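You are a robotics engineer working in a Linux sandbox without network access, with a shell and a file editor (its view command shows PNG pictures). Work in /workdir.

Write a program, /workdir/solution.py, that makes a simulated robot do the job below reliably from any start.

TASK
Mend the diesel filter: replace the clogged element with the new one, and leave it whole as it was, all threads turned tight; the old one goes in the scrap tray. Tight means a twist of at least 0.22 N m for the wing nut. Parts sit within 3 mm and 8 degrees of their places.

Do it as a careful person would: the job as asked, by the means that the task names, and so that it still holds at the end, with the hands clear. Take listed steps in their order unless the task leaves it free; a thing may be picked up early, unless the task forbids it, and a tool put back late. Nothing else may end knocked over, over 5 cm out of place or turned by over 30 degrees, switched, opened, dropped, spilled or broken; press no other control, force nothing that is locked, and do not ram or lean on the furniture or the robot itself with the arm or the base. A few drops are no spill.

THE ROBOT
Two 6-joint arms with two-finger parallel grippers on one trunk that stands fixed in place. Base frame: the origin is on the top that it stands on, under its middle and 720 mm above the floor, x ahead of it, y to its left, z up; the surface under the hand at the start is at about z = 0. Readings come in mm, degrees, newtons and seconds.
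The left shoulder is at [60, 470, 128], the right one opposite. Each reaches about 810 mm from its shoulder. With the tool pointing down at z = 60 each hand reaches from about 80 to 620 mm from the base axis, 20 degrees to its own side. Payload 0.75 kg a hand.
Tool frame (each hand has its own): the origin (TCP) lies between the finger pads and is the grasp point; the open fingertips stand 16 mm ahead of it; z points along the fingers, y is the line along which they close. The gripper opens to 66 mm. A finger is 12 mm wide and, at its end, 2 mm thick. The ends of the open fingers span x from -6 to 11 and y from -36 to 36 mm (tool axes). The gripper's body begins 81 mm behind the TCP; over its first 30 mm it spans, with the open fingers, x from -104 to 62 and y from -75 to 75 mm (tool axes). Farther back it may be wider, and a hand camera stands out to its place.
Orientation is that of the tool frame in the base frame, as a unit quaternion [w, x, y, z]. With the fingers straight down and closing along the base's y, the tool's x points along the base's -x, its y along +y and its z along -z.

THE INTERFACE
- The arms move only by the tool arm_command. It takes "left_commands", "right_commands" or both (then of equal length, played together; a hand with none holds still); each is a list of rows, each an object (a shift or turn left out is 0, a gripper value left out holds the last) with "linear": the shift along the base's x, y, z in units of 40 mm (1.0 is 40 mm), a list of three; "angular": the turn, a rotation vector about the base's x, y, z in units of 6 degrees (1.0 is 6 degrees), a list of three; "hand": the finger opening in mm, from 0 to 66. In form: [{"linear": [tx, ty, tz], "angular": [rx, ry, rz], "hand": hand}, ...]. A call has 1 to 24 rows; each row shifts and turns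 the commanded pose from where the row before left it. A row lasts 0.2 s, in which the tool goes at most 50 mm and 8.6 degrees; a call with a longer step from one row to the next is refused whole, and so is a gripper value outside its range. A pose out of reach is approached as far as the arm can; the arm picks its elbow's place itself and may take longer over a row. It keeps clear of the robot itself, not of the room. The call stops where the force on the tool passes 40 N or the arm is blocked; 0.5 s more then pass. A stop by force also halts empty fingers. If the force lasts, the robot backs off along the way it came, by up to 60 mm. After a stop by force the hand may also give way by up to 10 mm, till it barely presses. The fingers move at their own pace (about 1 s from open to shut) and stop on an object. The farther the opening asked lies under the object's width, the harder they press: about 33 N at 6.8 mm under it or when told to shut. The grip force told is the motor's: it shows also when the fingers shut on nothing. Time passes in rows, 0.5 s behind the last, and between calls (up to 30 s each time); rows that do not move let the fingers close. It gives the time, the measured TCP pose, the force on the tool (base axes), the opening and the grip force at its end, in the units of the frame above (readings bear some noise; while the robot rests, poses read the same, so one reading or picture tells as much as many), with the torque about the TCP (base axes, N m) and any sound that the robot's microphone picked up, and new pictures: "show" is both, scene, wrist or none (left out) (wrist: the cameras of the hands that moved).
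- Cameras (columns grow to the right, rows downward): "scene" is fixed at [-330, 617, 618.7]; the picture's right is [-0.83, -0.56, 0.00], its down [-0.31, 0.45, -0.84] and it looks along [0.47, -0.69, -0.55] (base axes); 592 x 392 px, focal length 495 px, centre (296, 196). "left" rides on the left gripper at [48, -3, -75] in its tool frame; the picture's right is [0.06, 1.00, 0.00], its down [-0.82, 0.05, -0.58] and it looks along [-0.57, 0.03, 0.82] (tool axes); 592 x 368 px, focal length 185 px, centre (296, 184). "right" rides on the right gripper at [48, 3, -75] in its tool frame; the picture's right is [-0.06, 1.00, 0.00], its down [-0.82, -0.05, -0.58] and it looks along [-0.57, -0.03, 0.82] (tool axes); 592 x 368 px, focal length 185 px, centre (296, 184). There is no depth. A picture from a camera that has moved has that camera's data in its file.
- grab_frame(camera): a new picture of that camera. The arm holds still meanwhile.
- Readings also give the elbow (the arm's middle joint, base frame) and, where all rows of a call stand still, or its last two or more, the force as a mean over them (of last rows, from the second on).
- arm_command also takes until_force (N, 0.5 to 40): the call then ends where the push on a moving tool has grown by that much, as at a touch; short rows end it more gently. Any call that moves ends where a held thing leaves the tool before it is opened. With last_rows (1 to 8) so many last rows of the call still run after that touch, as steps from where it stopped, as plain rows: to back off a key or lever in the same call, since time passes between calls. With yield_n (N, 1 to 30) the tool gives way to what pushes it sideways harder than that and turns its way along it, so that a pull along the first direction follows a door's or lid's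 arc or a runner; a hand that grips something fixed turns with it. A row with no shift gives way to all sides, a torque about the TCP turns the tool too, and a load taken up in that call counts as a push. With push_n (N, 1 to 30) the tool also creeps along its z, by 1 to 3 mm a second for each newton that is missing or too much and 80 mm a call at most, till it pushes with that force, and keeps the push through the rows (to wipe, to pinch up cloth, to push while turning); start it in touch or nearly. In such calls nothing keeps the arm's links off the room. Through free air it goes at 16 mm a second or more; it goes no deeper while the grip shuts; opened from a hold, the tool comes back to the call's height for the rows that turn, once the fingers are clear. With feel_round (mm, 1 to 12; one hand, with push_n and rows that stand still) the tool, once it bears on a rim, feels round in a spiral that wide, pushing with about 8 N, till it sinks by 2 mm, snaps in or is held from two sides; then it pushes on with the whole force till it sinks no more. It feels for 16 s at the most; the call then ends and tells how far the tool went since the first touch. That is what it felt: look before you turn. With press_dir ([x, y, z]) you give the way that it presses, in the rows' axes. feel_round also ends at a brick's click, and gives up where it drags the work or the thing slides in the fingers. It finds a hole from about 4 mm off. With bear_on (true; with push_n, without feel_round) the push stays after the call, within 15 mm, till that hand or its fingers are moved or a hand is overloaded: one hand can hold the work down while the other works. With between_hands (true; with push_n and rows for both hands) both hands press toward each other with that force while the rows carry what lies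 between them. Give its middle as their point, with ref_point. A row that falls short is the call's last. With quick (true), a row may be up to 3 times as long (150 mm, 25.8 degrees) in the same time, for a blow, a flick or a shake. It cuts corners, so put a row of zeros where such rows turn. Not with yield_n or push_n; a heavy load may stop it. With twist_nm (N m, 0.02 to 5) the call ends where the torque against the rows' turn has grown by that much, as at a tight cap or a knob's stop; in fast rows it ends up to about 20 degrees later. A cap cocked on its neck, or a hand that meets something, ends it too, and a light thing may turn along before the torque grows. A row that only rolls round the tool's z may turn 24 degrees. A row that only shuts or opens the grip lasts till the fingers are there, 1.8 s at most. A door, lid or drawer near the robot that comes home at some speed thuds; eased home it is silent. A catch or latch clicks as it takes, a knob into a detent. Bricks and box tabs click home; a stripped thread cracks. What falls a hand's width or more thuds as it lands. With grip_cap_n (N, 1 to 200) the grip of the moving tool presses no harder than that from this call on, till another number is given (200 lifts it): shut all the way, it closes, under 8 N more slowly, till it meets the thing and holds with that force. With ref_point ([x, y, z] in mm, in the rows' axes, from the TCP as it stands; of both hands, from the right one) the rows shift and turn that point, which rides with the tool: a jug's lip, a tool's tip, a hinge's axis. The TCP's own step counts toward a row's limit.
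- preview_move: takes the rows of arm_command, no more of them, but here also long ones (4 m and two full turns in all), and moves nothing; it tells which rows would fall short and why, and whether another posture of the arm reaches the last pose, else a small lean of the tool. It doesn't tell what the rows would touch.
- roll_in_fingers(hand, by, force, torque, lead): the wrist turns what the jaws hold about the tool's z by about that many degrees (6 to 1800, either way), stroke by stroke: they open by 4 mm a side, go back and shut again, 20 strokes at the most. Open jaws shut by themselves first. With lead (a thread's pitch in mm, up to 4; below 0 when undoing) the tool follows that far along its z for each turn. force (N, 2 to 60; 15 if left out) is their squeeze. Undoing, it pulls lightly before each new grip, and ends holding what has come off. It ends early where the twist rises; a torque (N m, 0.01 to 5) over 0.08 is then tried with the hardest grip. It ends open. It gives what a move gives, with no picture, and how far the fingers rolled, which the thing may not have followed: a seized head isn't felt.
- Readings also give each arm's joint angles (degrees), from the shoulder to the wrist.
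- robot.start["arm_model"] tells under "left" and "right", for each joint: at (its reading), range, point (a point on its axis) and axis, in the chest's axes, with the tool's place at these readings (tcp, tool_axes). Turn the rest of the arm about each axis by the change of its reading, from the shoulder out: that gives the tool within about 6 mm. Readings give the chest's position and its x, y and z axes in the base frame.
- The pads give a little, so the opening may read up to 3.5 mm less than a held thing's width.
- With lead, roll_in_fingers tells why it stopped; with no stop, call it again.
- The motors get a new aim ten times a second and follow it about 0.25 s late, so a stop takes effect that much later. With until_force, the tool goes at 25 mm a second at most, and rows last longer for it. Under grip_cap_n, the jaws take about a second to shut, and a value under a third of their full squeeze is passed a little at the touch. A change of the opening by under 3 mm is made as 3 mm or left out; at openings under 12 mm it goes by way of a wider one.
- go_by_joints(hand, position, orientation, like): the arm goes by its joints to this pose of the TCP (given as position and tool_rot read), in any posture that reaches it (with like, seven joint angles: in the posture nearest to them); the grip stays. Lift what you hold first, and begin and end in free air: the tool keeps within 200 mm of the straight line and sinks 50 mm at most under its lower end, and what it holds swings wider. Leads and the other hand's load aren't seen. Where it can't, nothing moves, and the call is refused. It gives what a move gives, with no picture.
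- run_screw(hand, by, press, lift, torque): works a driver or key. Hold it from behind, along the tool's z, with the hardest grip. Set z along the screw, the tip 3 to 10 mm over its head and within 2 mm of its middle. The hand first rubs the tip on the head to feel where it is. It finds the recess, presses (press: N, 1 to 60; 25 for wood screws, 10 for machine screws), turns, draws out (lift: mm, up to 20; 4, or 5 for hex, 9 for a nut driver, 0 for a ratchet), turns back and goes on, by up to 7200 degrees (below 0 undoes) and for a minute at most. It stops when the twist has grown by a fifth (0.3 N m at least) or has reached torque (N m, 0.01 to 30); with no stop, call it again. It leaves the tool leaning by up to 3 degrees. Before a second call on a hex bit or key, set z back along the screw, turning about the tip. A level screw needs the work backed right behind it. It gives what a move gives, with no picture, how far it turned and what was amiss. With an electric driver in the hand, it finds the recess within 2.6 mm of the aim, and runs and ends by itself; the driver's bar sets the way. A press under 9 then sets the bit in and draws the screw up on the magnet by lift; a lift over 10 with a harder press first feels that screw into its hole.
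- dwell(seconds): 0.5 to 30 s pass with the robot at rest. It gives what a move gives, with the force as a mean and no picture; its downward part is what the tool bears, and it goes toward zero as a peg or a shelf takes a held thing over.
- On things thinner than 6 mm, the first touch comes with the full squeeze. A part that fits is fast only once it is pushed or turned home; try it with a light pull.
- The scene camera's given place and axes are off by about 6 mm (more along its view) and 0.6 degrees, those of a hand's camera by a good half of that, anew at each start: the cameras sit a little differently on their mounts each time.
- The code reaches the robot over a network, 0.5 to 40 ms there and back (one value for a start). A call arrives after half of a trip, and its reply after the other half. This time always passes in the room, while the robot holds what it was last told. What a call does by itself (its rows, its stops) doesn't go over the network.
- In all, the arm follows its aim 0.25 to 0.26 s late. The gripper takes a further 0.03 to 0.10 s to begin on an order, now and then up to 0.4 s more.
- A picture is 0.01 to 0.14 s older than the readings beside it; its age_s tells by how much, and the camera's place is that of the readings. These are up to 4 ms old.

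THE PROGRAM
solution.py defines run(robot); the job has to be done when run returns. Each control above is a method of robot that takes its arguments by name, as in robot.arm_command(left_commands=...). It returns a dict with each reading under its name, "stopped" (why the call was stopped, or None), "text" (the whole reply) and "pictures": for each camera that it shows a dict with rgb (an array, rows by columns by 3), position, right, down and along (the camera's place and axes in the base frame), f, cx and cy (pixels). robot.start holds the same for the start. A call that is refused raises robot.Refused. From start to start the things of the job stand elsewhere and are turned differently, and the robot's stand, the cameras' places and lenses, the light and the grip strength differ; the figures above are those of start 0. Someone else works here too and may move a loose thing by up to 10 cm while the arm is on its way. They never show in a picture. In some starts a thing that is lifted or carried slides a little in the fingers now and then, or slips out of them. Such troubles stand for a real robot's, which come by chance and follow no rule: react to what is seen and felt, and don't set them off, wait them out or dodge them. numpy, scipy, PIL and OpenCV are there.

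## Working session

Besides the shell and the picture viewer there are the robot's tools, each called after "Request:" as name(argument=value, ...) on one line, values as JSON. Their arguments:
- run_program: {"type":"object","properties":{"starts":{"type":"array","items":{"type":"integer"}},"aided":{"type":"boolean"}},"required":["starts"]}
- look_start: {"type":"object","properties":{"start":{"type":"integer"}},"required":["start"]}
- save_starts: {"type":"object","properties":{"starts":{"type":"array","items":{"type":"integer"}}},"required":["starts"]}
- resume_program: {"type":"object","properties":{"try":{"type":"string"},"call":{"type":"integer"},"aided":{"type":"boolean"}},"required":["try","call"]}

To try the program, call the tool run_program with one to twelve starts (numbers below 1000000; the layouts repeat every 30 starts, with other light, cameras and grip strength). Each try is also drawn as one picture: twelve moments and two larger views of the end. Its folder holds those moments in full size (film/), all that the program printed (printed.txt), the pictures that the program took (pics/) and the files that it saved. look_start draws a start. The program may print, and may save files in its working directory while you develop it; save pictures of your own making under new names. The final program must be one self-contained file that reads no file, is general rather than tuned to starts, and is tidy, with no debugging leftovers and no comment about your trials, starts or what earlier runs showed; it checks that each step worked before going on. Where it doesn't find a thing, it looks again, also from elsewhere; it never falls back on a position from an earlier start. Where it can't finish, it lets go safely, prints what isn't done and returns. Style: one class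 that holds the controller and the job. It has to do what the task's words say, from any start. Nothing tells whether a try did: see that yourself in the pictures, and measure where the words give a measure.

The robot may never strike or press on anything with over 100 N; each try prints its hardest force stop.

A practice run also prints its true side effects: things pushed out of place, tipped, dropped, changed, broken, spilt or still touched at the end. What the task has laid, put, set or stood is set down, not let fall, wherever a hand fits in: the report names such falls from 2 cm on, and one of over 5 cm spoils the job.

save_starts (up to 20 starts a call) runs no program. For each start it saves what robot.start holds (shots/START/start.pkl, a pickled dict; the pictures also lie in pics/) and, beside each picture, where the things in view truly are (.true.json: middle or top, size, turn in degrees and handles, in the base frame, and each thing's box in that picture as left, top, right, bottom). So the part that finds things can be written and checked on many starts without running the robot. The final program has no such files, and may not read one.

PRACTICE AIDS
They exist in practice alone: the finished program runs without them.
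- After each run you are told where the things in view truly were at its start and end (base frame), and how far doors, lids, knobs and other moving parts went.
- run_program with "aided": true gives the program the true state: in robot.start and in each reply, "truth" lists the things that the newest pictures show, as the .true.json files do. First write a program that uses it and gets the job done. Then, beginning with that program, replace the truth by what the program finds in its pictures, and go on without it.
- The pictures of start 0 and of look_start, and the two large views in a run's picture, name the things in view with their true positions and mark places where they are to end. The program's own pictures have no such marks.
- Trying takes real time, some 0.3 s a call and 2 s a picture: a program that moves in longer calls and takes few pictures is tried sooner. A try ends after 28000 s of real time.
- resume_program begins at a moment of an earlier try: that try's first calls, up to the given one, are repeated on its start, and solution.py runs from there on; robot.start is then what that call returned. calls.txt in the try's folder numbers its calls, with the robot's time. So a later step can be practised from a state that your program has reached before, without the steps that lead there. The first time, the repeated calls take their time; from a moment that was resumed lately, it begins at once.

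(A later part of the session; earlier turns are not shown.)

```bash
cd /workdir; for s in 230 235 253 241; do echo "=== $s"; grep -E "DROP|PRINT|changes|examined|inspect ->|plan_rescue|guesses" runs/055_start$s/out.txt | sed -E 's/ +/ /g; s/ \]/]/g; s/\[ /[/g; s/\| n0.*//' | cut -c1-170 | head -64; done
```

```text
=== 230
DROP strip(wing nut) [235.3, -150.0, 28.2]
DROP strip(washer) [238.7, -222.2, 191.1]
PRINT Trying again: the washer has left the fingers.
 changes [216. 62.] [68. -416.] [276. -290.] [260. -254.] TRUE ([241.0, -213.0, 2.0], 0)
 examined ([216. 62.], (0, 9), 18) -> 0.59
 examined ([276. -290.], (0), 18) -> 0.17
 examined ([260. -254.], (0), 18) -> 0.30
 guesses 1.72 [239. -216.] L0 up; 1.72 [238. -216.] L0 up; 0.94 [354. -219.] L9 lies; 0.84 [354. -121.] L9 lies; 0.74 [140. -204.] L4 lies
 examined ([238.73 -216.45], (0), 14) -> 1.50
DROP strip(cover) [237.9, -303.7, 238.1]
PRINT Trying again: the cover has left the fingers.
 changes [242. -292.] [172. -98.] TRUE ([242.0, -292.0, 47.0], 0)
 examined ([242. -292.], (0), 39.17) -> 1.50
DROP strip(spring) [250.2, 132.1, 34.3]
DROP scrap(old element) [160.8, -19.1, 220.3]
PRINT Trying again: the old element has left the fingers.
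PRINT self.parts[steps[0][1]])
=== 235
DROP strip(wing nut) [36.2, -140.3, 135.7]
PRINT Trying again: the wing nut has left the fingers.
 changes [52. -144.] [76. -108.] TRUE ([48.0, -142.0, 11.0], 0)
 examined ([52. -144.], (0), 18) -> 1.38
DROP strip(washer) [20.7, -191.3, 189.4]
PRINT Trying again: the washer has left the fingers.
 changes [62. -182.] [166. -46.] [144. -22.] TRUE ([60.0, -182.0, 2.0], 0)
 examined ([62. -182.], (0, 9), 18) -> 1.50
DROP strip(cover) [192.5, 81.0, 234.1]
PRINT Trying again: the cover has left the fingers.
 changes [208. 86.] [162. 68.] [170. 118.] [256. 96.] TRUE ([192.0, 88.0, 47.0], 0)
 examined ([208. 86.], (0), 39.17) -> 1.50
DROP strip(spring) [-9.9, -238.9, 42.1]
PRINT Trying again: the spring has left the fingers.
 changes [0. -238.] [28. -232.] [174. -46.] [6. -210.] TRUE ([0.0, -238.0, 10.0], 0)
 examined ([0. -238.], (0), 18) -> 1.45
DROP scrap(old element) [169.3, -47.8, 136.7]
PRINT Trying again: the old element has left the fingers.
 changes [174. 0.] [168. -110.] [144. 32.] [128. -126.] TRUE ([167.0, -46.0, 70.0], 0)
 examined ([174. 0.], (0, 9, 13), 25.00) -> 0.74
 examined ([168. -110.], (0, 9, 13), 25.00) -> 0.67
 examined ([144. 32.], (0, 9), 25.00) -> 0.65
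 examined ([128. -126.], (0, 9), 25.00) -> 0.78
 guesses 1.28 [143. -192.] L0 up; 1.28 [143. -192.] L0 up; 1.03 [151. -147.] L0 lies; 0.95 [132. 53.] L0 lies; 0.71 [182. -101.] L0 lies
 examined ([142.59 -191.67], (0, 9), 14) -> 0.46
 examined ([151.19 -146.67], (0), 14) -> 0.58
 examined ([131.79 53.13], (0), 14) -> 0.40
 guesses 1.16 [152. -144.] L9 lies; 0.85 [198. 0.] L0 lies; 0.82 [142. 5.] L0 lies; 0.68 [117. 167.] L9 lies; 0.67 [124. 136.] L9 up
 examined ([197.8 0.], (0, 9, 13), 14) -> 0.75
 examined ([142. 5.2], (0, 9, 13), 14) -> 0.65
 examined ([117.4 167.4], (4), 14) -> 0.77
 guesses 1.02 [134. -96.] L0 lies; 0.90 [158. -168.] L0 lies; 0.84 [182. -107.] L0 lies; 0.76 [136. -289.] L0 up; 0.75 [172. -320.] L9 up
 examined ([134.2 -96.2], (0, 9, 13), 14) -> 0.61
 examined ([157.6 -167.6], (0), 14) -> 0.55
 examined ([182.2 -106.6], (0, 9, 13), 14) -> 0.69
 examined ([136.4 -289.], (0, 9), 14) -> 0.28
 guesses 1.13 [181. 144.] L0 lies; 1.12 [-11. -121.] L0 lies; 1.07 [-5. -114.] L9 lies; 1.02 [115. 167.] L4 lies; 1.01 [136. -147.] L0 lies
 examined ([181.4 144.], (0), 14) -> 0.47
 examined ([-10.6 -120.6], (0), 14) -> 0.36
 guesses 0.92 [146. -173.] L0 lies; 0.92 [128. -96.] L0 lies; 0.79 [131. -24.] L0 lies; 0.75 [-112. -175.] L0 lies; 0.72 [161. -107.] L0 lies
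 examined ([146.4 -172.8], (0, 9), 14) -> 0.59
 examined ([130.8 -23.6], (0, 9, 13), 14) -> 0.35
 examined ([-111.8 -175.4], (0, 9), 14) -> 0.55
 guesses 0.96 [196. 10.] L0 lies
 guesses 0.94 [173. -170.] L0 lies; 0.90 [188. -107.] L0 lies; 0.82 [193. -240.] L0 lies; 0.70 [186. -229.] L0 lies
 examined ([172.6 -170.2], (0, 9), 14) -> 0.59
 examined ([193.4 -240.2], (0, 9), 14) -> 0.32
 examined ([185.6 -228.6], (0, 9), 14) -> 0.42
 guesses 0.92 [124. 173.] L4 lies; 0.91 [193. -2.] L0 lies; 0.84 [167. 245.] L4 lies; 0.79 [71. 213.] L4 lies; 0.79 [69. 213.] L4 lies
 examined ([166.6 245.4], (4), 14) -> 0.79
 examined ([70.6 213.], (4), 14) -> 0.77
 guesses 0.93 [40. 269.] L0 lies; 0.92 [-22. 330.] L0 up; 0.86 [141. 16.] L0 lies; 0.83 [63. 210.] L4 lies; 0.81 [65. 210.] L4 lies
 examined ([40. 268.8], (0, 9), 14) -> 0.50
 examined ([-22. 330.], (0, 9), 14) -> 0.18
 guesses 0.93 [49. -213.] L0 lies
 examined ([48.6 -213.2], (0, 9), 14) -> 0.36
 guesses 1.00 [229. 113.] L0 up
 examined ([228.6 112.8], (0), 14) -> 0.20
 guesses = self.guesses(part, self.look_round(self.nearer_hand(place), place), place)[:4]
PRINT 5, in look
=== 253
DROP strip(wing nut) [51.4, -129.7, 190.9]
PRINT Trying again: the wing nut has left the fingers.
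 changes [66. -142.] [-160. 16.] [-130. -24.] [200. 228.] TRUE ([65.0, -122.0, 11.0], 0)
 examined ([66. -142.], (0), 18) -> 1.42
DROP strip(washer) [186.2, -26.1, 180.5]
PRINT Trying again: the washer has left the fingers.
DROP strip(cover) [180.6, -18.4, 194.1]
PRINT Trying again: the cover has left the fingers.
DROP strip(spring) [34.7, 235.7, 189.6]
PRINT Trying again: the spring has left the fingers.
 changes [228. -26.] [168. 266.] [158. 148.] [300. 246.] TRUE ([37.0, 244.0, 10.0], 0)
 examined ([228. -26.], (0, 9, 13), 18) -> 1.18
 examined ([168. 266.], (0), 18) -> 0.26
 examined ([158. 148.], (4), 18) -> -0.05
 examined ([300. 246.], (0, 9), 18) -> 0.43
 plan_rescue (spring) -> (489.00, right, R, [225.68 -18.06 9.], [0. 0. 1.]) 
PRINT Trying again: the fingers did not shut on the spring.
 changes [166. 264.] [226. -24.] [144. 376.] [176. 418.] TRUE ([37.0, 244.0, 10.0], 0)
 examined ([166. 264.], (0), 18) -> 0.40
 examined ([226. -24.], (0, 9, 13), 18) -> 1.02
 examined ([144. 376.], (0), 18) -> 0.70
 examined ([176. 418.], (0, 9), 18) -> 0.56
 plan_rescue (spring) -> (532.26, right, R, [226.4 -16.57 9.], [0. 0. 1.]) 
PRINT Trying again: the fingers did not shut on the spring.
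 changes [158. 148.] [164. 264.] [228. -22.] [300. 246.] TRUE ([37.0, 244.0, 10.0], 0)
 examined ([158. 148.], (4), 18) -> -0.03
 examined ([164. 264.], (0), 18) -> 0.41
 examined ([228. -22.], (0, 9, 13), 18) -> 0.79
 examined ([300. 246.], (0, 9), 18) -> 0.32
 guesses 1.59 [94. -25.] L0 up; 1.29 [226. -21.] L0 up; 1.26 [195. -151.] L9 up; 1.16 [176. -89.] L0 lies; 1.15 [178. 42.] L9 lies
 examined ([94.3 -24.97], (0), 14) -> 0.31
 examined ([195.2 -150.77], (0, 9), 14) -> 0.29
 examined ([175.8 -89.17], (0, 9), 14) -> 0.62
 guesses 1.72 [130. -96.] L0 up; 1.64 [67. 152.] L9 up; 1.45 [52. -89.] L0 up; 1.08 [127. -135.] L0 up; 1.06 [279. 168.] L0 up
 examined ([130.1 -96.], (0, 9), 14) -> -0.03
 examined ([66.7 151.7], (0), 14) -> 0.24
 examined ([52.3 -89.], (0), 14) -> 0.53
 examined ([126.6 -134.9], (0, 9), 14) -> 0.49
 guesses 1.31 [180. 69.] L0 lies; 1.15 [180. 73.] L4 lies; 0.99 [177. -68.] L9 up; 0.94 [226. 53.] L9 lies; 0.86 [233. 90.] L9 up
 examined ([180.4 68.8], (0, 9), 14) -> 0.91
 examined ([177.1 -67.6], (0, 9, 13), 14) -> 0.86
 examined ([225.8 53.2], (0, 9), 14) -> 0.69
 guesses 1.29 [225. -21.] L0 up; 1.05 [24. -272.] L9 up; 0.98 [266. -218.] L0 up; 0.98 [180. -77.] L9 lies; 0.94 [22. -306.] L9 up
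 examined ([23.6 -272.2], (0), 14) -> 0.39
 examined ([265.7 -217.9], (0, 9), 14) -> 0.51
 guesses 1.43 [33. 239.] L0 up; 1.42 [182. 24.] L0 lies; 1.36 [34. 238.] L0 up; 1.28 [131. 334.] L0 up; 1.17 [142. 251.] L0 lies
 examined ([33.4 238.6], (0), 14) -> 1.50
DROP scrap(old element) [193.8, 123.5, 216.6]
PRINT Trying again: the old element has left the fingers.
 changes [248. 418.] [166. 154.] [238. 376.] [50. -8.] TRUE ([187.0, 121.0, 34.0], 0)
 examined ([248. 418.], (0, 9), 25.00) -> 0.28
 examined ([166. 154.], (4), 25.00) -> 0.53
 r = FilterJob.examine(s, part, *a); P(' ' * 2 * s.depth + 'examined', short(a), '-> %.2f' % r[0]); return r
PRINT , line 260, in command
=== 241
DROP strip(wing nut) [222.5, -53.9, 181.9]
PRINT Trying again: the wing nut has left the fingers.
 changes [90. -164.] [234. -42.] [332. -420.] [100. -352.] TRUE ([92.0, -168.0, 7.0], 118)
 examined ([90. -164.], (0, 9), 18) -> 1.46
 plan_rescue (wing nut) -> (453.66, right, R, [94.8 -154.7 8.], [-0. -1. 0.]) 
PRINT Trying again: the fingers met something beside the wing nut.
 changes [92. -162.] [334. -420.] [232. -40.] TRUE ([92.0, -167.0, 7.0], 118)
 examined ([92. -162.], (0, 9), 18) -> 1.18
 examined ([334. -420.], (0, 9), 18) -> 0.18
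 plan_rescue (wing nut) -> (550.21, right, R, [94.4 -155.1 8.], [-0. -1. 0.]) 
PRINT Trying again: the fingers met something beside the wing nut.
 changes [92. -164.] [164. -278.] [224. -50.] TRUE ([92.0, -167.0, 7.0], 118)
 examined ([92. -164.], (0, 9), 18) -> 0.99
 examined ([164. -278.], (0, 9), 18) -> 0.32
 plan_rescue (wing nut) -> (556.51, right, R, [94.4 -154.7 8.], [-0. -1. 0.]) 
PRINT Trying again: the wing nut does not stand where it should.
 changes [54. -336.] [94. -352.] [140. -206.] [100. -190.] TRUE ([222.0, -276.0, 7.0], 118)
 examined ([54. -336.], (0, 9), 18) -> 0.39
 examined ([94. -352.], (0, 9), 18) -> 0.53
 examined ([140. -206.], (4), 18) -> 0.32
 examined ([100. -190.], (4), 18) -> 0.03
 examined ([236. -276.48], (0), 18) -> 1.46
 plan_rescue (wing nut) -> (554.58, right, R, [233.43 -265.08 8.], [-0.67 -0.74 0.]) 
PRINT Trying again: the wing nut does not stand where it should.
 changes [54. -334.] [94. -350.] [140. -204.] [100. -188.] TRUE ([233.0, -278.0, 7.0], 118)
 examined ([54. -334.], (0, 9), 18) -> 0.37
 examined ([94. -350.], (0, 9), 18) -> 0.51
 examined ([140. -204.], (4), 18) -> 0.33
 examined ([100. -188.], (4), 18) -> 0.03
 examined ([237.37 -274.9], (0), 18) -> 1.45
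 plan_rescue (wing nut) -> (117.25, right, R, [232.92 -264.92 8.], [0.31 -0.95 0.]) 
PRINT Trying again: the wing nut does not stand where it should.
 changes [54. -336.] [94. -352.] [140. -206.] [100. -190.] TRUE ([246.0, -196.0, 8.0], 90)
 examined ([54. -336.], (0, 9), 18) -> 0.40
 examined ([94. -352.], (0, 9), 18) -> 0.55
 examined ([140. -206.], (4), 18) -> 0.33
 examined ([100. -190.], (4), 18) -> 0.01
 examined ([249.99 -202.08], (0), 18) -> 1.50
 plan_rescue (wing nut) -> (941.65, right, R, [253.24 -202.47 8.], [-0.31 0.95 0.]) 
PRINT Trying again: the wing nut does not stand where it should.
 changes [54. -334.] [94. -350.] [140. -204.] [100. -188.] TRUE ([232.0, -280.0, 8.0], 90)
 examined ([54. -334.], (0, 9), 18) -> 0.36
 examined ([94. -350.], (0, 9), 18) -> 0.52
 examined ([140. -204.], (4), 18) -> 0.33
 examined ([100. -188.], (4), 18) -> 0.02
 examined ([236.32 -277.1], (0), 18) -> 1.50
 plan_rescue (wing nut) -> (115.00, right, R, [234.14 -265.63 8.], [0.21 -0.98 0.]) 
PRINT Trying again: the wing nut has left the fingers.
 changes [54. -336.] [94. -352.] [140. -206.] [100. -190.] TRUE ([171.0, -305.0, 11.0], 0)
 examined ([54. -336.], (0, 9), 18) -> 0.39
 examined ([94. -352.], (0, 9), 18) -> 0.41
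 examined ([140. -206.], (4), 18) -> 0.33
 examined ([100. -190.], (4), 18) -> 0.02
 guesses 1.74 [175. -301.] L0 up; 1.05 [165. -314.] L4 lies; 0.99 [162. -315.] L0 lies; 0.95 [166. -315.] L0 lies
 r = FilterJob.examine(s, part, *a); P(' ' * 2 * s.depth + 'examined', short(a), '-> %.2f' % r[0]); return r
PRINT , line 260, in command
```

```bash
cd /workdir; ls; wc -l src/*.py; ls runs | tail -20; diff <(cat /tmp/src_054/[0-9]*.py) <(cat src/[0-9]*.py) | wc -l
```

```text
__pycache__
dev
pics
runs
shots
solution.py
src
src_v0
start0
   109 src/00_head.py
     9 src/05_init.py
    94 src/10_kin.py
   178 src/20_motion.py
   162 src/30_calib.py
   191 src/40_fit.py
   195 src/50_find.py
   213 src/55_plan.py
   675 src/60_job.py
  1826 total
052_start223
052_start224
052_start225
052_start226
052_start227
052_start228
052_start229
053_start221
054_start230
054_start231
054_start232
054_start233
054_start234
054_start235
054_start236
054_start237
055_start230
055_start235
055_start241
055_start253
213
```

```bash
cd /workdir; sed -n 1,520p src/60_job.py
```

```text
    # ------------------------------------------------------------------ handling

    def stand_by(self, hand):
        """Put a hand out of the other's way."""
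        self.rise(hand, TRAVEL + 15)
        self.follow(hand, self.route(hand, (STAND_BY[hand], DOWN)), opening=66)

    def travel(self, hand, place, rot, opening=None):
        """Up to where the hand and its load clear everything, and across to a place."""
        if self.active not in (None, hand):
            self.stand_by(self.active)
        self.active, load = hand, self.arms[hand].load
        z = TRAVEL if load is None else self.carry_height(load)
        self.rise(hand, z)
        self.take_aim(hand)
        self.follow(hand, self.route(hand, (np.r_[place[:2], z], rot)), opening=opening)

    def look_round(self, hand, place, z=np.inf):
        """Views of a place from several sides, from the travelling height or as far down toward z as there is room."""
        views, heading, load = [], self.heading(hand, place), self.arms[hand].load
        for offset in (-110, 0, 110):
            rot = pointing_down(heading + offset)
            position = np.r_[place[:2], TRAVEL if load is None else self.carry_height(load)] - 8 * rot[:, 0]
            for _ in range(30):
                if self.strain(hand, position, rot) > 0 or self.clearance(position, rot, load) < 12:
                    position[:2] += 15 * self.homeward(hand, position)
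            self.travel(hand, position, rot, 66 if load is None else None)
            while position[2] - 12 > z and self.clearance(position - 12 * UP, rot) > 12:
                position[2] -= 12
            self.move(hand, np.r_[position[:2], max(position[2], 130)], rot, step=20)
            if position[2] < 130 and self.sink(hand, position[2] + 1, stride=14):
                self.rise(hand, self.pose(hand)[0][2] + 20)
            views.append(self.look(hand))
            self.follow_tall_parts(views[-1])
        return views

    def overview(self):
        """The fixed camera's view with both hands standing by."""
        for hand in SIDE:
            self.stand_by(hand)
        self.wait(hand)
        return self.camera_view('scene', self.robot.grab_frame(camera='scene'))

    def follow_tall_parts(self, view):
        """Keep track of the loose parts that are tall enough to be in a hand's way; tells whether one has moved."""
        moved = False
        for part in (self.parts['cover'], self.parts['new element']):
            if not (part.mounted or part.fell or part is self.arms[view.camera].load):
                foot, likeness = self.spot_part(part, [view], part.foot, 110)
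                elsewhere = np.linalg.norm(foot - part.foot) > 12 and not self.taken(foot[:2], part)
                if elsewhere and likeness > part.stands + 0.07:
                    part.foot, moved = foot, True
        return moved

    def find_stud(self, hand):
        """Measure the stud's place afresh from above it, following the filter if it has moved; gives the view."""
        rot = self.arms[hand].goal[1]
        for least_share in (0.5, 0.35, 0.35):
            view = self.look(hand)
            if self.arms[hand].load is not None:
                self.check_hold(hand, view)
            stud, share = self.fit_stud([view], self.stud)
            if share >= least_share:
                self.stud = stud
                return view
            views = self.look_round(hand, self.stud)
            stud, share = self.fit_stud(views, self.stud)
            self.stud = stud if share > 0.35 else self.spot_filter(views, self.stud, 120)[0]
            self.travel(hand, self.stud, rot)
        raise Trouble('the filter does not show')

    def find_tray(self, hand):
        """Check the scrap tray's place from above it, and look round if it has moved; tells whether it has."""
        views, before = [self.look(hand)], self.tray.middle
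        for _ in range(3):
            tray, likeness = self.spot_tray(views, before - 220, (440, 440))
            moved = np.linalg.norm(tray.middle - before) > 12
            if likeness > 0.37 and (len(views) > 1 or not moved):
                self.tray = tray
                return moved
            views += self.look_round(hand, tray.middle if likeness > 0.37 else before)
        raise Trouble('the scrap tray does not show')

    def adopt(self, part, views, pose):
        """Take the pose at which the views show a loose part as its own."""
        part.foot, part.axis = pose.foot, pose.axis
        if upright(pose):
            part.foot = self.fit_part(part, views, pose.foot)
            if part.name == 'wing nut':
                part.yaw = self.wing_direction(views, part.foot)[0] - 90

    def sight(self, hand, part, rot):
        """Look at a loose part from just above it: it has to stand there, unless a search has just shown that."""
        self.move(hand, self.clear_above(part.foot + (part.height + 55) * UP, rot, part), rot, step=15)
        views = [self.look(hand)]
        pose = self.spot_pose(part, views, part.foot, 7, [part.foot[2]])
        if pose.odds > 1 and upright(pose):
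            self.adopt(part, views, pose)
        elif not part.just_found:
            raise Mishap('the %s does not stand where it should' % part.name)

    def doubt(self, part, pose):
        """Odds against a pose: the survey already showed the like of a small part there, or grips there failed."""
        small = pose.level + part.height < 50
        before = self.spot_pose(part, self.survey, pose.middle, 2, [pose.level]).odds if small else 0
        failures = sum(np.linalg.norm(place[:2] - pose.middle) < 25 for place, _ in self.tried)
        return 1.5 * max(0, before - 0.35) + 0.2 * failures

    def guesses(self, part, views, place):
        """Poses round a place at which far views may show a part, the likeliest first."""
        spots = place + 48 * np.mgrid[-3:4, -3:4].reshape(2, -1).T
        poses = [self.spot_pose(part, views, spot, 24, self.levels(spot)[:2]) for spot in spots]
        poses = [pose for pose in poses if not self.taken(pose.middle, part)]
        for name, levels in (('cover', (124, 134)), ('old element', [100]), ('new element', [100])):
            if self.parts[name].mounted and part.height < 50 and np.linalg.norm(place - self.stud) < 150:
                poses.append(self.spot_pose(part, views, self.stud, 24, levels))
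                break
        poses = [pose for pose in poses if pose.odds > 0.65]
        for pose in poses:
            pose.odds += 0.25 * (self.on_ground(self.ground.room, pose.middle)[0] > 3) - self.doubt(part, pose)
        return sorted((pose for pose in poses if pose.odds > 0.6), key=lambda pose: -pose.odds)

    def changes(self, part):
        """Spots at which the fixed camera shows something else than at the start of the step, the plainest first."""
        view, frame, spots = self.overview(), (self.ground.corner, self.ground.scale, self.ground.size), []
        known = sum(self.pattern(each, *frame, 0)[0] for each in self.survey) * (self.ground.room > 0)
        fits = cv2.matchTemplate(np.pad(self.pattern(view, *frame, 0)[0], 40), np.float32(known), cv2.TM_CCORR)
        view.position[:2] -= self.peak(fits, -40 * self.ground.scale, self.ground.scale)[0]
        before, after = (cv2.GaussianBlur(np.sqrt(np.float32(each.rgb)), (0, 0), 0.7) for each in (self.before, view))
        change = np.maximum(after - cv2.dilate(before, None), cv2.erode(before, None) - after).max(2).clip(0, 2)
        seat = [self.ring(view, np.r_[self.stud, part.seat + z], part.radius + 8)[0] for z in (-3, part.height + 3)]
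        cv2.fillConvexPoly(change, cv2.convexHull(np.int32(self.project(view, np.concatenate(seat)))), 0)
        score = self.disc_mean(self.plan(view, change, *frame, 4 + part.height / 2.5), part.radius / self.ground.scale)
        score *= self.ground.tall < 80
        while len(spots) < 4 and score.max() > 0.1:
            spots.append(self.peak(score, *frame[:2])[0])
            score *= np.linalg.norm(self.ground.spots - spots[-1], axis=2) > part.radius + 20
        return spots

    def leads(self, part):
        """Rounds of places to look at closely, as middle, levels and reach, each with the odds that will do after it.

        The part is sought where the scene has changed and where it was left, and then all over the table.
        """
        last, reach = part.foot[:2], max(18, part.height / 2.4)
        spots = self.changes(part) + [last] * (not part.fell)
        yield [(spot, self.levels(spot), reach) for spot in spots if not self.taken(spot, part)], 0.8
        places = np.array(list(product((40, 190, 340), (-330, -165, 0, 165, 330))))
        for count, place in enumerate([last, *places[np.argsort(np.linalg.norm(places - last, axis=1))]]):
            guesses = self.guesses(part, self.look_round(self.nearer_hand(place), place), place)[:4]
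            leads = [(p.middle, [p.level] if p.level > 9 else self.levels(p.middle), 14) for p in guesses]
            yield leads, max(0.85, 1.1 - 0.04 * count)

    def examine(self, part, spot, levels, reach):
        """Look for a part closely round a spot: the odds that it is there, the views and its pose."""
        try:
            views = self.look_round(self.nearer_hand(spot), spot, max(levels) + part.height + 45)
        except Mishap:
            return 0, None, None
        if reach > 19:
            spot, reach = self.spot_pose(part, views, spot, reach, levels).middle, 14
        pose = self.spot_pose(part, views, spot, reach, levels)
        return min(1.5, pose.odds) - self.doubt(part, pose), views, pose

    def search(self, part):
        """Find a loose part that has fallen or has been moved."""
        checked, best = [], (0, None, None)
        for leads, enough in self.leads(part):
            for spot, levels, reach in leads:
                if best[0] < 1.2 and all(np.linalg.norm(spot - other) > 12 for other in checked):
                    checked.append(spot)
                    best = max(best, self.examine(part, spot, levels, reach), key=lambda entry: entry[0])
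            if best[0] > enough:
                part.just_found = True
                return self.adopt(part, *best[1:])
        raise Trouble('the %s does not show' % part.name)

    def grasp(self, hand, part, rot):
        """Come down round a part and shut the fingers on it."""
        position, grounded = self.grip_position(part, part.foot, part.axis, rot)
        top = part.foot[2] + part.height * part.axis[2] + part.girth * np.hypot(*part.axis[:2])
        hover = np.r_[position[:2], max(position[2] + 6, top + 22)]
        self.tried.append((position, rot))
        part.just_found = False
        self.poise(hand, hover if part.mounted else self.clear_above(hover, rot, part), rot)
        if grounded and not part.mounted:
            rests = self.sink(hand, position[2] + 5, stride=10) or self.sink(hand, position[2] - 6)
        else:
            rests = self.sink(hand, position[2], stride=15)
        if rests and (part.mounted or self.pose(hand)[0][2] > position[2] + 11):
            raise Mishap('the fingers met something beside the %s' % part.name)
        if rests:
            self.relax(hand)
        self.shut_on(hand, part)
        self.tried.pop()

    def relax(self, hand):
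        """Stop pressing down, but stay where the hand rests."""
        position = self.pose(hand)[0]
        self.move(hand, position + 0.4 * UP, self.arms[hand].goal[1])
        if self.pose(hand)[0][2] > position[2] + 1.2:
            self.sink(hand, position[2] + 0.4)

    def shut_on(self, hand, part):
        self.set_fingers(hand, 0)
        least = part.width if upright(part) else min(part.width, 2 * part.girth)
        if not least - 3 < self.width(hand) < part.width + 1.8:
            raise Mishap('the fingers did not shut on the %s' % part.name)
        position, rot = self.pose(hand)
        part.held_foot, part.held_axis = (part.foot - position) @ rot * [1, 0, 1], part.axis @ rot * [1, 0, 1]
        part.held_width, self.arms[hand].load = self.width(hand), part

    def let_go(self, hand):
        """Stop pressing and open the fingers round the part that they hold."""
        part = self.arms[hand].load
        self.relax(hand)
        part.foot, part.axis, part.fell, self.arms[hand].load = self.held_point(hand), UP, False, None
        self.set_fingers(hand, part.opening)

    def check_hold(self, hand, view):
        """Measure how the part sits in the fingers; it is a mishap if it has swung far."""
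        part = self.arms[hand].load
        lean = upright_lean(part.held_axis)
        if excess_lean(lean):
            return
        angle, shift = self.spot_slide(view, part) if part.height > 50 else (0, 0)
        if abs(angle) > 4 or np.linalg.norm(shift) > 4:
            swing = turn('y', angle)
            part.held_foot, part.held_axis = shift + swing @ part.held_foot, swing @ part.held_axis
        foot, axis, share = self.fit_held(view, part)
        if share > 0.45:
            part.held_foot = foot
            if part.height > 50 or axis @ part.held_axis < np.cos(np.radians(3)):
                part.held_axis = axis
        if abs(upright_lean(part.held_axis) - lean) > 8:
            raise Mishap('the %s has swung in the fingers' % part.name)

    def held_pose(self, part, rot, foot, slant=(0, 0)):
        """The tool's pose, near the given axes, that has the held part's foot at a point and its axis up."""
        rot = from_vector(np.degrees(np.cross(rot @ part.held_axis, np.r_[slant, 1]))) @ rot
        return foot - rot @ part.held_foot, rot

    def held_point(self, hand, up=0.0):
        """The point of the held part's axis that lies so far over its foot."""
        part, (position, rot) = self.arms[hand].load, self.pose(hand)
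        return position + rot @ (part.held_foot + up * part.held_axis)

    def lower(self, hand, height, stride=1.0):
        """Lower the held part's foot to a height, or until it rests; tells whether it rests."""
        return self.sink(hand, self.pose(hand)[0][2] - self.held_point(hand)[2] + height, stride)

    def resting_rot(self, part, yaw):
        """The tool's axes that put the held part down: upright if the hand can lean so far, else flat."""
        lean = upright_lean(part.held_axis)
        if excess_lean(lean) > RIGHTS_ITSELF:
            lean -= 90 * np.sign(lean)
        return pointing_down(yaw, np.clip(lean, LEANS[0], LEANS[-1]))

    def set_down(self, hand, place, yaw):
        """Put the held part down on the surface at a place, and see that it stands there."""
        part = self.arms[hand].load
        self.travel(hand, place, self.resting_rot(part, yaw))
        view = self.look(hand)
        self.check_hold(hand, view)
        rot = self.resting_rot(part, yaw)
        aslant = rot @ part.held_axis * [1, 1, 0]
        position = place + part.girth * np.linalg.norm(aslant) * UP - part.height / 2 * aslant - rot @ part.held_foot
        if self.follow_tall_parts(view) and self.clearance(position, rot, part) < 15:
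            raise Mishap('a part has been put in the way')
        self.move(hand, self.clear_above(position + 25 * UP, rot, part), rot, step=20)
        if not self.sink(hand, position[2] + 6, stride=10):
            self.sink(hand, position[2] - 14)
        self.let_go(hand)
        part.foot = np.r_[part.foot[:2] + part.height / 2 * aslant[:2], place[2]]
        self.rise(hand, part.foot[2] + part.height + 40)
        self.sight(hand, part, self.eased(hand, position, rot)[1])

    def fetch(self, hand, part):
        """Pick up a part that stands loose, looking for it on the way."""
        for _ in range(2):
            rot = self.plan_grip(hand, part)[0]
            self.travel(hand, part.foot, rot, part.opening)
            if not self.follow_tall_parts(self.look(hand)):
                break
        self.sight(hand, part, rot)
        if part.name == 'wing nut':
            rot = pointing_down(self.yaw(hand) + wrap(part.yaw - self.yaw(hand), 180))
        self.grasp(hand, part, rot)

    # ------------------------------------------------------------------ parts on the stud

    def stud_lean(self, hand, part):
        """The lean that a hand needs to hold a part over the stud."""
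        return 0.0 if part.name == 'wing nut' else self.lean_for(hand, np.r_[self.stud, self.carry_height(part)])

    def stud_rot(self, hand, lean):
        return pointing_down(self.heading(hand, self.stud), lean)

    def inspect(self, hand, part):
        """Look whether a part is on the stud; tells whether it also is down on its seat."""
        self.travel(hand, self.stud, self.stud_rot(hand, self.lean_for(hand, np.r_[self.stud, TRAVEL])))
        views = [self.find_stud(hand)]
        foot = np.r_[self.stud, part.seat]
        if self.seat_likeness(part, views[0]) < part.sits:
            views += self.look_round(hand, self.stud)
        part.mounted = np.median([self.seat_likeness(part, view) for view in views]) >= part.sits
        if part.mounted and part.name == 'cover':
            height = self.fit_part(part, views, foot, rise=4)[2]
            foot[2] = height if height > part.seat + 4 else part.seat
        if part.mounted:
            part.foot, part.axis = foot, UP
        return part.mounted and foot[2] == part.seat

    def take_off(self, hand, part):
        """Take hold of a part that is on the stud."""
        rot = self.stud_rot(hand, self.stud_lean(hand, part))
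        self.travel(hand, self.stud, rot, part.opening)
        self.find_stud(hand)
        part.foot = np.r_[self.stud, part.foot[2]]
        self.grasp(hand, part, rot)

    def find_tip(self, hand, rot):
        """Bring the held part's hole onto the stud's tip, feeling for it in a spiral."""
        part = self.arms[hand].load
        self.travel(hand, self.stud, rot)
        self.find_stud(hand)
        if part.gate < STUD_TOP:
            self.poise(hand, *self.held_pose(part, rot, np.r_[self.stud, STUD_TOP + 4]), within=1.0)
            if self.lower(hand, part.gate + 14, stride=20):
                raise Mishap('the %s does not go over the element' % part.name)
        for offset in SPIRAL[:14]:
            self.poise(hand, *self.held_pose(part, rot, np.r_[self.stud + offset, part.gate + 5]), drop=5)
            if not self.lower(hand, part.gate - 6) or part.name == 'wing nut':
                return
            self.check_hold(hand, self.look(hand))
            if self.held_point(hand)[2] > part.gate + 4:
                break
            self.rise(hand, self.pose(hand)[0][2] + 6)
        raise Mishap('the %s does not go over the stud' % part.name)

    def slide_home(self, hand, rot):
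        """Lower a part that is on the stud to its seat; where it catches, swing its other end in a spiral."""
        part, hole = self.arms[hand].load, STUD_TOP - self.arms[hand].load.gate
        xy = self.held_point(hand, hole)[:2]
        for offset in SPIRAL[1:12]:
            if not self.lower(hand, part.seat + 10, stride=12):
                self.lower(hand, part.seat - 8)
            if self.held_point(hand)[2] > part.seat + 3.5:
                self.check_hold(hand, self.look(hand))
            height = self.held_point(hand)[2]
            if height < part.seat + 3.5:
                return
            self.rise(hand, self.pose(hand)[0][2] + 4)
            slant = offset / part.height * (part.height > 50)
            foot = np.r_[xy - hole * slant + 0.5 * offset * (part.height < 50), height + 3]
            self.poise(hand, *self.held_pose(part, rot, foot, slant), drop=2, within=0.6)
        raise Mishap('the %s does not go down to its seat' % part.name)

    # ------------------------------------------------------------------ the wing nut

    def nut_yaws(self, hand):
        """The half turn in which the gripper's long side stays away from the mast."""
        return -SIDE[hand] * 10 - 90, -SIDE[hand] * 10 + 90

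    def reach_nut(self, hand, least_yaw):
        """Bring the open hand over the nut on the stud; gives the yaw, from the least one on, that takes its wings."""
        nut, (low, high), views = self.parts['wing nut'], self.nut_yaws(hand), []
        for yaw in (low + 15, high - 15):
            self.travel(hand, self.stud, pointing_down(yaw), nut.opening)
            views.append(self.find_stud(hand))
        nut.foot[:2] = self.stud
        yaw = least_yaw + (self.wing_direction(views, nut.foot)[0] - 90 - least_yaw) % 180
        self.travel(hand, self.stud, pointing_down(yaw))
        return yaw

    def grip_nut(self, hand, yaw):
        """Take the nut on the stud by the ends of its wings, near a yaw; gives the yaw."""
        nut = self.parts['wing nut']
        self.arms[hand].load = None
        self.set_fingers(hand, nut.opening)
        if abs(yaw - self.yaw(hand)) > 5:
            self.roll(hand, yaw - self.yaw(hand))
        view = self.find_stud(hand)
        nut.foot[:2] = self.stud
        heading, clearness = self.wing_direction([view], nut.foot)
        error = wrap(heading - 90 - yaw, 180)
        if clearness > 0.3 and abs(error) > 25:
            raise Mishap('the wing nut has not turned with the fingers')
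        if clearness > 0.3 and abs(error) > 6:
            yaw += error
            self.roll(hand, error)
        self.poise(hand, nut.foot + nut.grip * UP, pointing_down(yaw), drop=5, within=0.5)
        self.shut_on(hand, nut)
        return yaw

    def turn_nut(self, hand, angle):
        climb = angle / 360 * PITCH
        self.roll(hand, angle, climb)
        self.parts['wing nut'].foot[2] += climb

    def nut_is_free(self, hand):
        """Pull lightly: a nut that is off its thread comes up."""
        position, rot = self.pose(hand)
        self.move(hand, position + 2 * UP, rot, step=1.0)
        for _ in range(6):
            if self.now[hand + '_force'][2] < -7:
                break
            if self.pose(hand)[0][2] > position[2] + 3.5:
                return True
            self.glide(hand, 1.2 * UP)
        self.move(hand, position, rot, step=1.5)
        return False

    def twist(self, hand):
        """Torque against a clockwise turn, the wrist's own friction included."""
        return self.now[hand + '_ft_torque'][2]

    def unscrew_nut(self, hand):
        """Turn the nut off its thread, half a turn at a time; it ends in the fingers."""
        nut, (low, high) = self.parts['wing nut'], self.nut_yaws(hand)
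        yaw = self.reach_nut(hand, low - 20)
        for _ in range(14):
            self.turn_nut(hand, high - self.grip_nut(hand, yaw))
            yaw = self.yaw(hand) - 180
            if nut.foot[2] > nut.seat + 5.1 and self.nut_is_free(hand):
                return
        raise Trouble('the wing nut does not come off')

    def start_nut(self, hand):
        """Set the nut on the stud and turn it till a light pull shows that it has taken the thread."""
        nut = self.parts['wing nut']
        self.fetch(hand, nut)
        for _ in range(4):
            self.find_tip(hand, pointing_down(self.nut_yaws(hand)[1]))
            self.roll(hand, -180)
            if not self.nut_is_free(hand):
                nut.foot, nut.mounted = np.r_[self.stud, nut.gate - 0.5], True
                return
        raise Mishap('the wing nut does not take the thread')

    def tighten_nut(self, hand, yaw):
        """Turn the nut down, in ever smaller steps as the twist grows, until it is tight."""
        nut, low = self.parts['wing nut'], self.nut_yaws(hand)[0]
        friction, twist = [], 0.0
        for _ in range(14):
            left, slipping = self.grip_nut(hand, yaw) - low, False
            while left > 1 and not slipping:
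                running = nut.foot[2] > nut.seat + 1.7 and twist < 0.1
                angle = min(left, 45 if running else np.clip((TIGHTEN_TO - twist) / 0.025, 2.5, 10))
                self.turn_nut(hand, -angle)
                left -= angle
                reading = self.twist(hand)
                friction += [reading] * int(running)
                twist = max(twist - 0.03, reading - min(0.1, np.median(friction or [0.1])))
                slipping = self.width(hand) < nut.held_width - 0.8
                if twist >= (TIGHT + 0.03 if slipping else TIGHTEN_TO):
                    self.roll(hand, 2)
                    return self.let_go(hand)
            yaw = low + 20 + (self.yaw(hand) - low - 20) % 180
        raise Trouble('the wing nut does not get tight')

    # ------------------------------------------------------------------ the job

    def sweep(self, hand, position, rot):
        """Go high over the table to a pose that need not be met."""
        try:
            self.move(hand, position, rot, step=35)
        except Mishap:
            self.take_aim(hand)

    def survey_table(self, lift, twist):
        """Look over the table with both hands, so much higher and turned, and calibrate them by the pictures."""
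        for hand, side in SIDE.items():
            for x, y, z, yaw, pitch, roll in SURVEY:
                rot = turn('x', side * roll) @ turn('z', side * (yaw + twist)) @ turn('y', pitch) @ DOWN
                self.sweep(hand, [x, side * y, z + lift], rot)
                self.add_to_survey(self.look(hand))
            self.sweep(hand, STAND_BY[hand], DOWN)
            self.set_white(hand)
        return self.calibrate()

    def find_things(self):
        """Find the filter, the new element and the scrap tray, and map the room between them."""
        element, corner, size = self.parts['new element'], np.array([-80.0, -420.0]), (450, 840)
        for hand in SIDE:
            way = STAND_BY[hand] - self.pose(hand)[0]
            self.guess_aim(hand)
            self.take_aim(hand, 30 * way / max(30, np.linalg.norm(way)))
            self.sweep(hand, STAND_BY[hand], DOWN)
            self.take_aim(hand)
        for lift, twist in ((0, 0), (20, 15), (10, -15)):
            misfit = self.survey_table(lift, twist)
            self.stud, filter_likeness = self.spot_filter(self.survey, np.array([190, 0]), 160)
            self.tray, tray_likeness = self.spot_tray(self.survey, corner, size)
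            spot, likeness = self.peak(self.likeness(element, self.survey, corner, 1.5, (300, 560), 9), corner, 1.5)
            if misfit < 1 and filter_likeness > 0.5 and tray_likeness > 0.37 and likeness > 0.4:
                for part in self.parts.values():
                    part.foot = np.r_[self.stud, part.seat] if part.mounted else np.r_[spot, 9]
                return self.map_ground()
        raise Trouble('the filter, the new element or the scrap tray does not show')

    def nearer_hand(self, place):
        return min(SIDE, key=lambda hand: np.linalg.norm(place[:2] - self.arms[hand].points[1, :2]))

    def hand_for(self, part):
        """The hand that reaches both a part and the stud with less strain."""
        places = [np.r_[xy, self.carry_height(part)] for xy in (part.foot[:2], self.stud)]
        return min(SIDE, key=lambda hand: sum(max(0, self.stretch(hand, place, DOWN) - 480) ** 2 for place in places))

    def plan_parking(self, part):
        """The hand that takes a part off the filter, and the place and the yaw to stand it at."""
        plans = []
        for hand in SIDE:
            lean = self.lean_for(hand, np.r_[self.stud, self.carry_height(part)])
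            if lean == 0 or part.name == 'cover' or hand == self.nearer_hand(self.stud):
                cost, foot, yaw = self.parking_spot(hand, part, self.stud_lean(hand, part))
                cost += 3 * lean + 15 * (hand != self.active) + 40 * (hand != self.nearer_hand(self.stud))
                plans.append((cost, hand, foot, yaw))
        cost, *plan = min(plans, key=lambda plan: plan[0])
        if np.isinf(cost):
```

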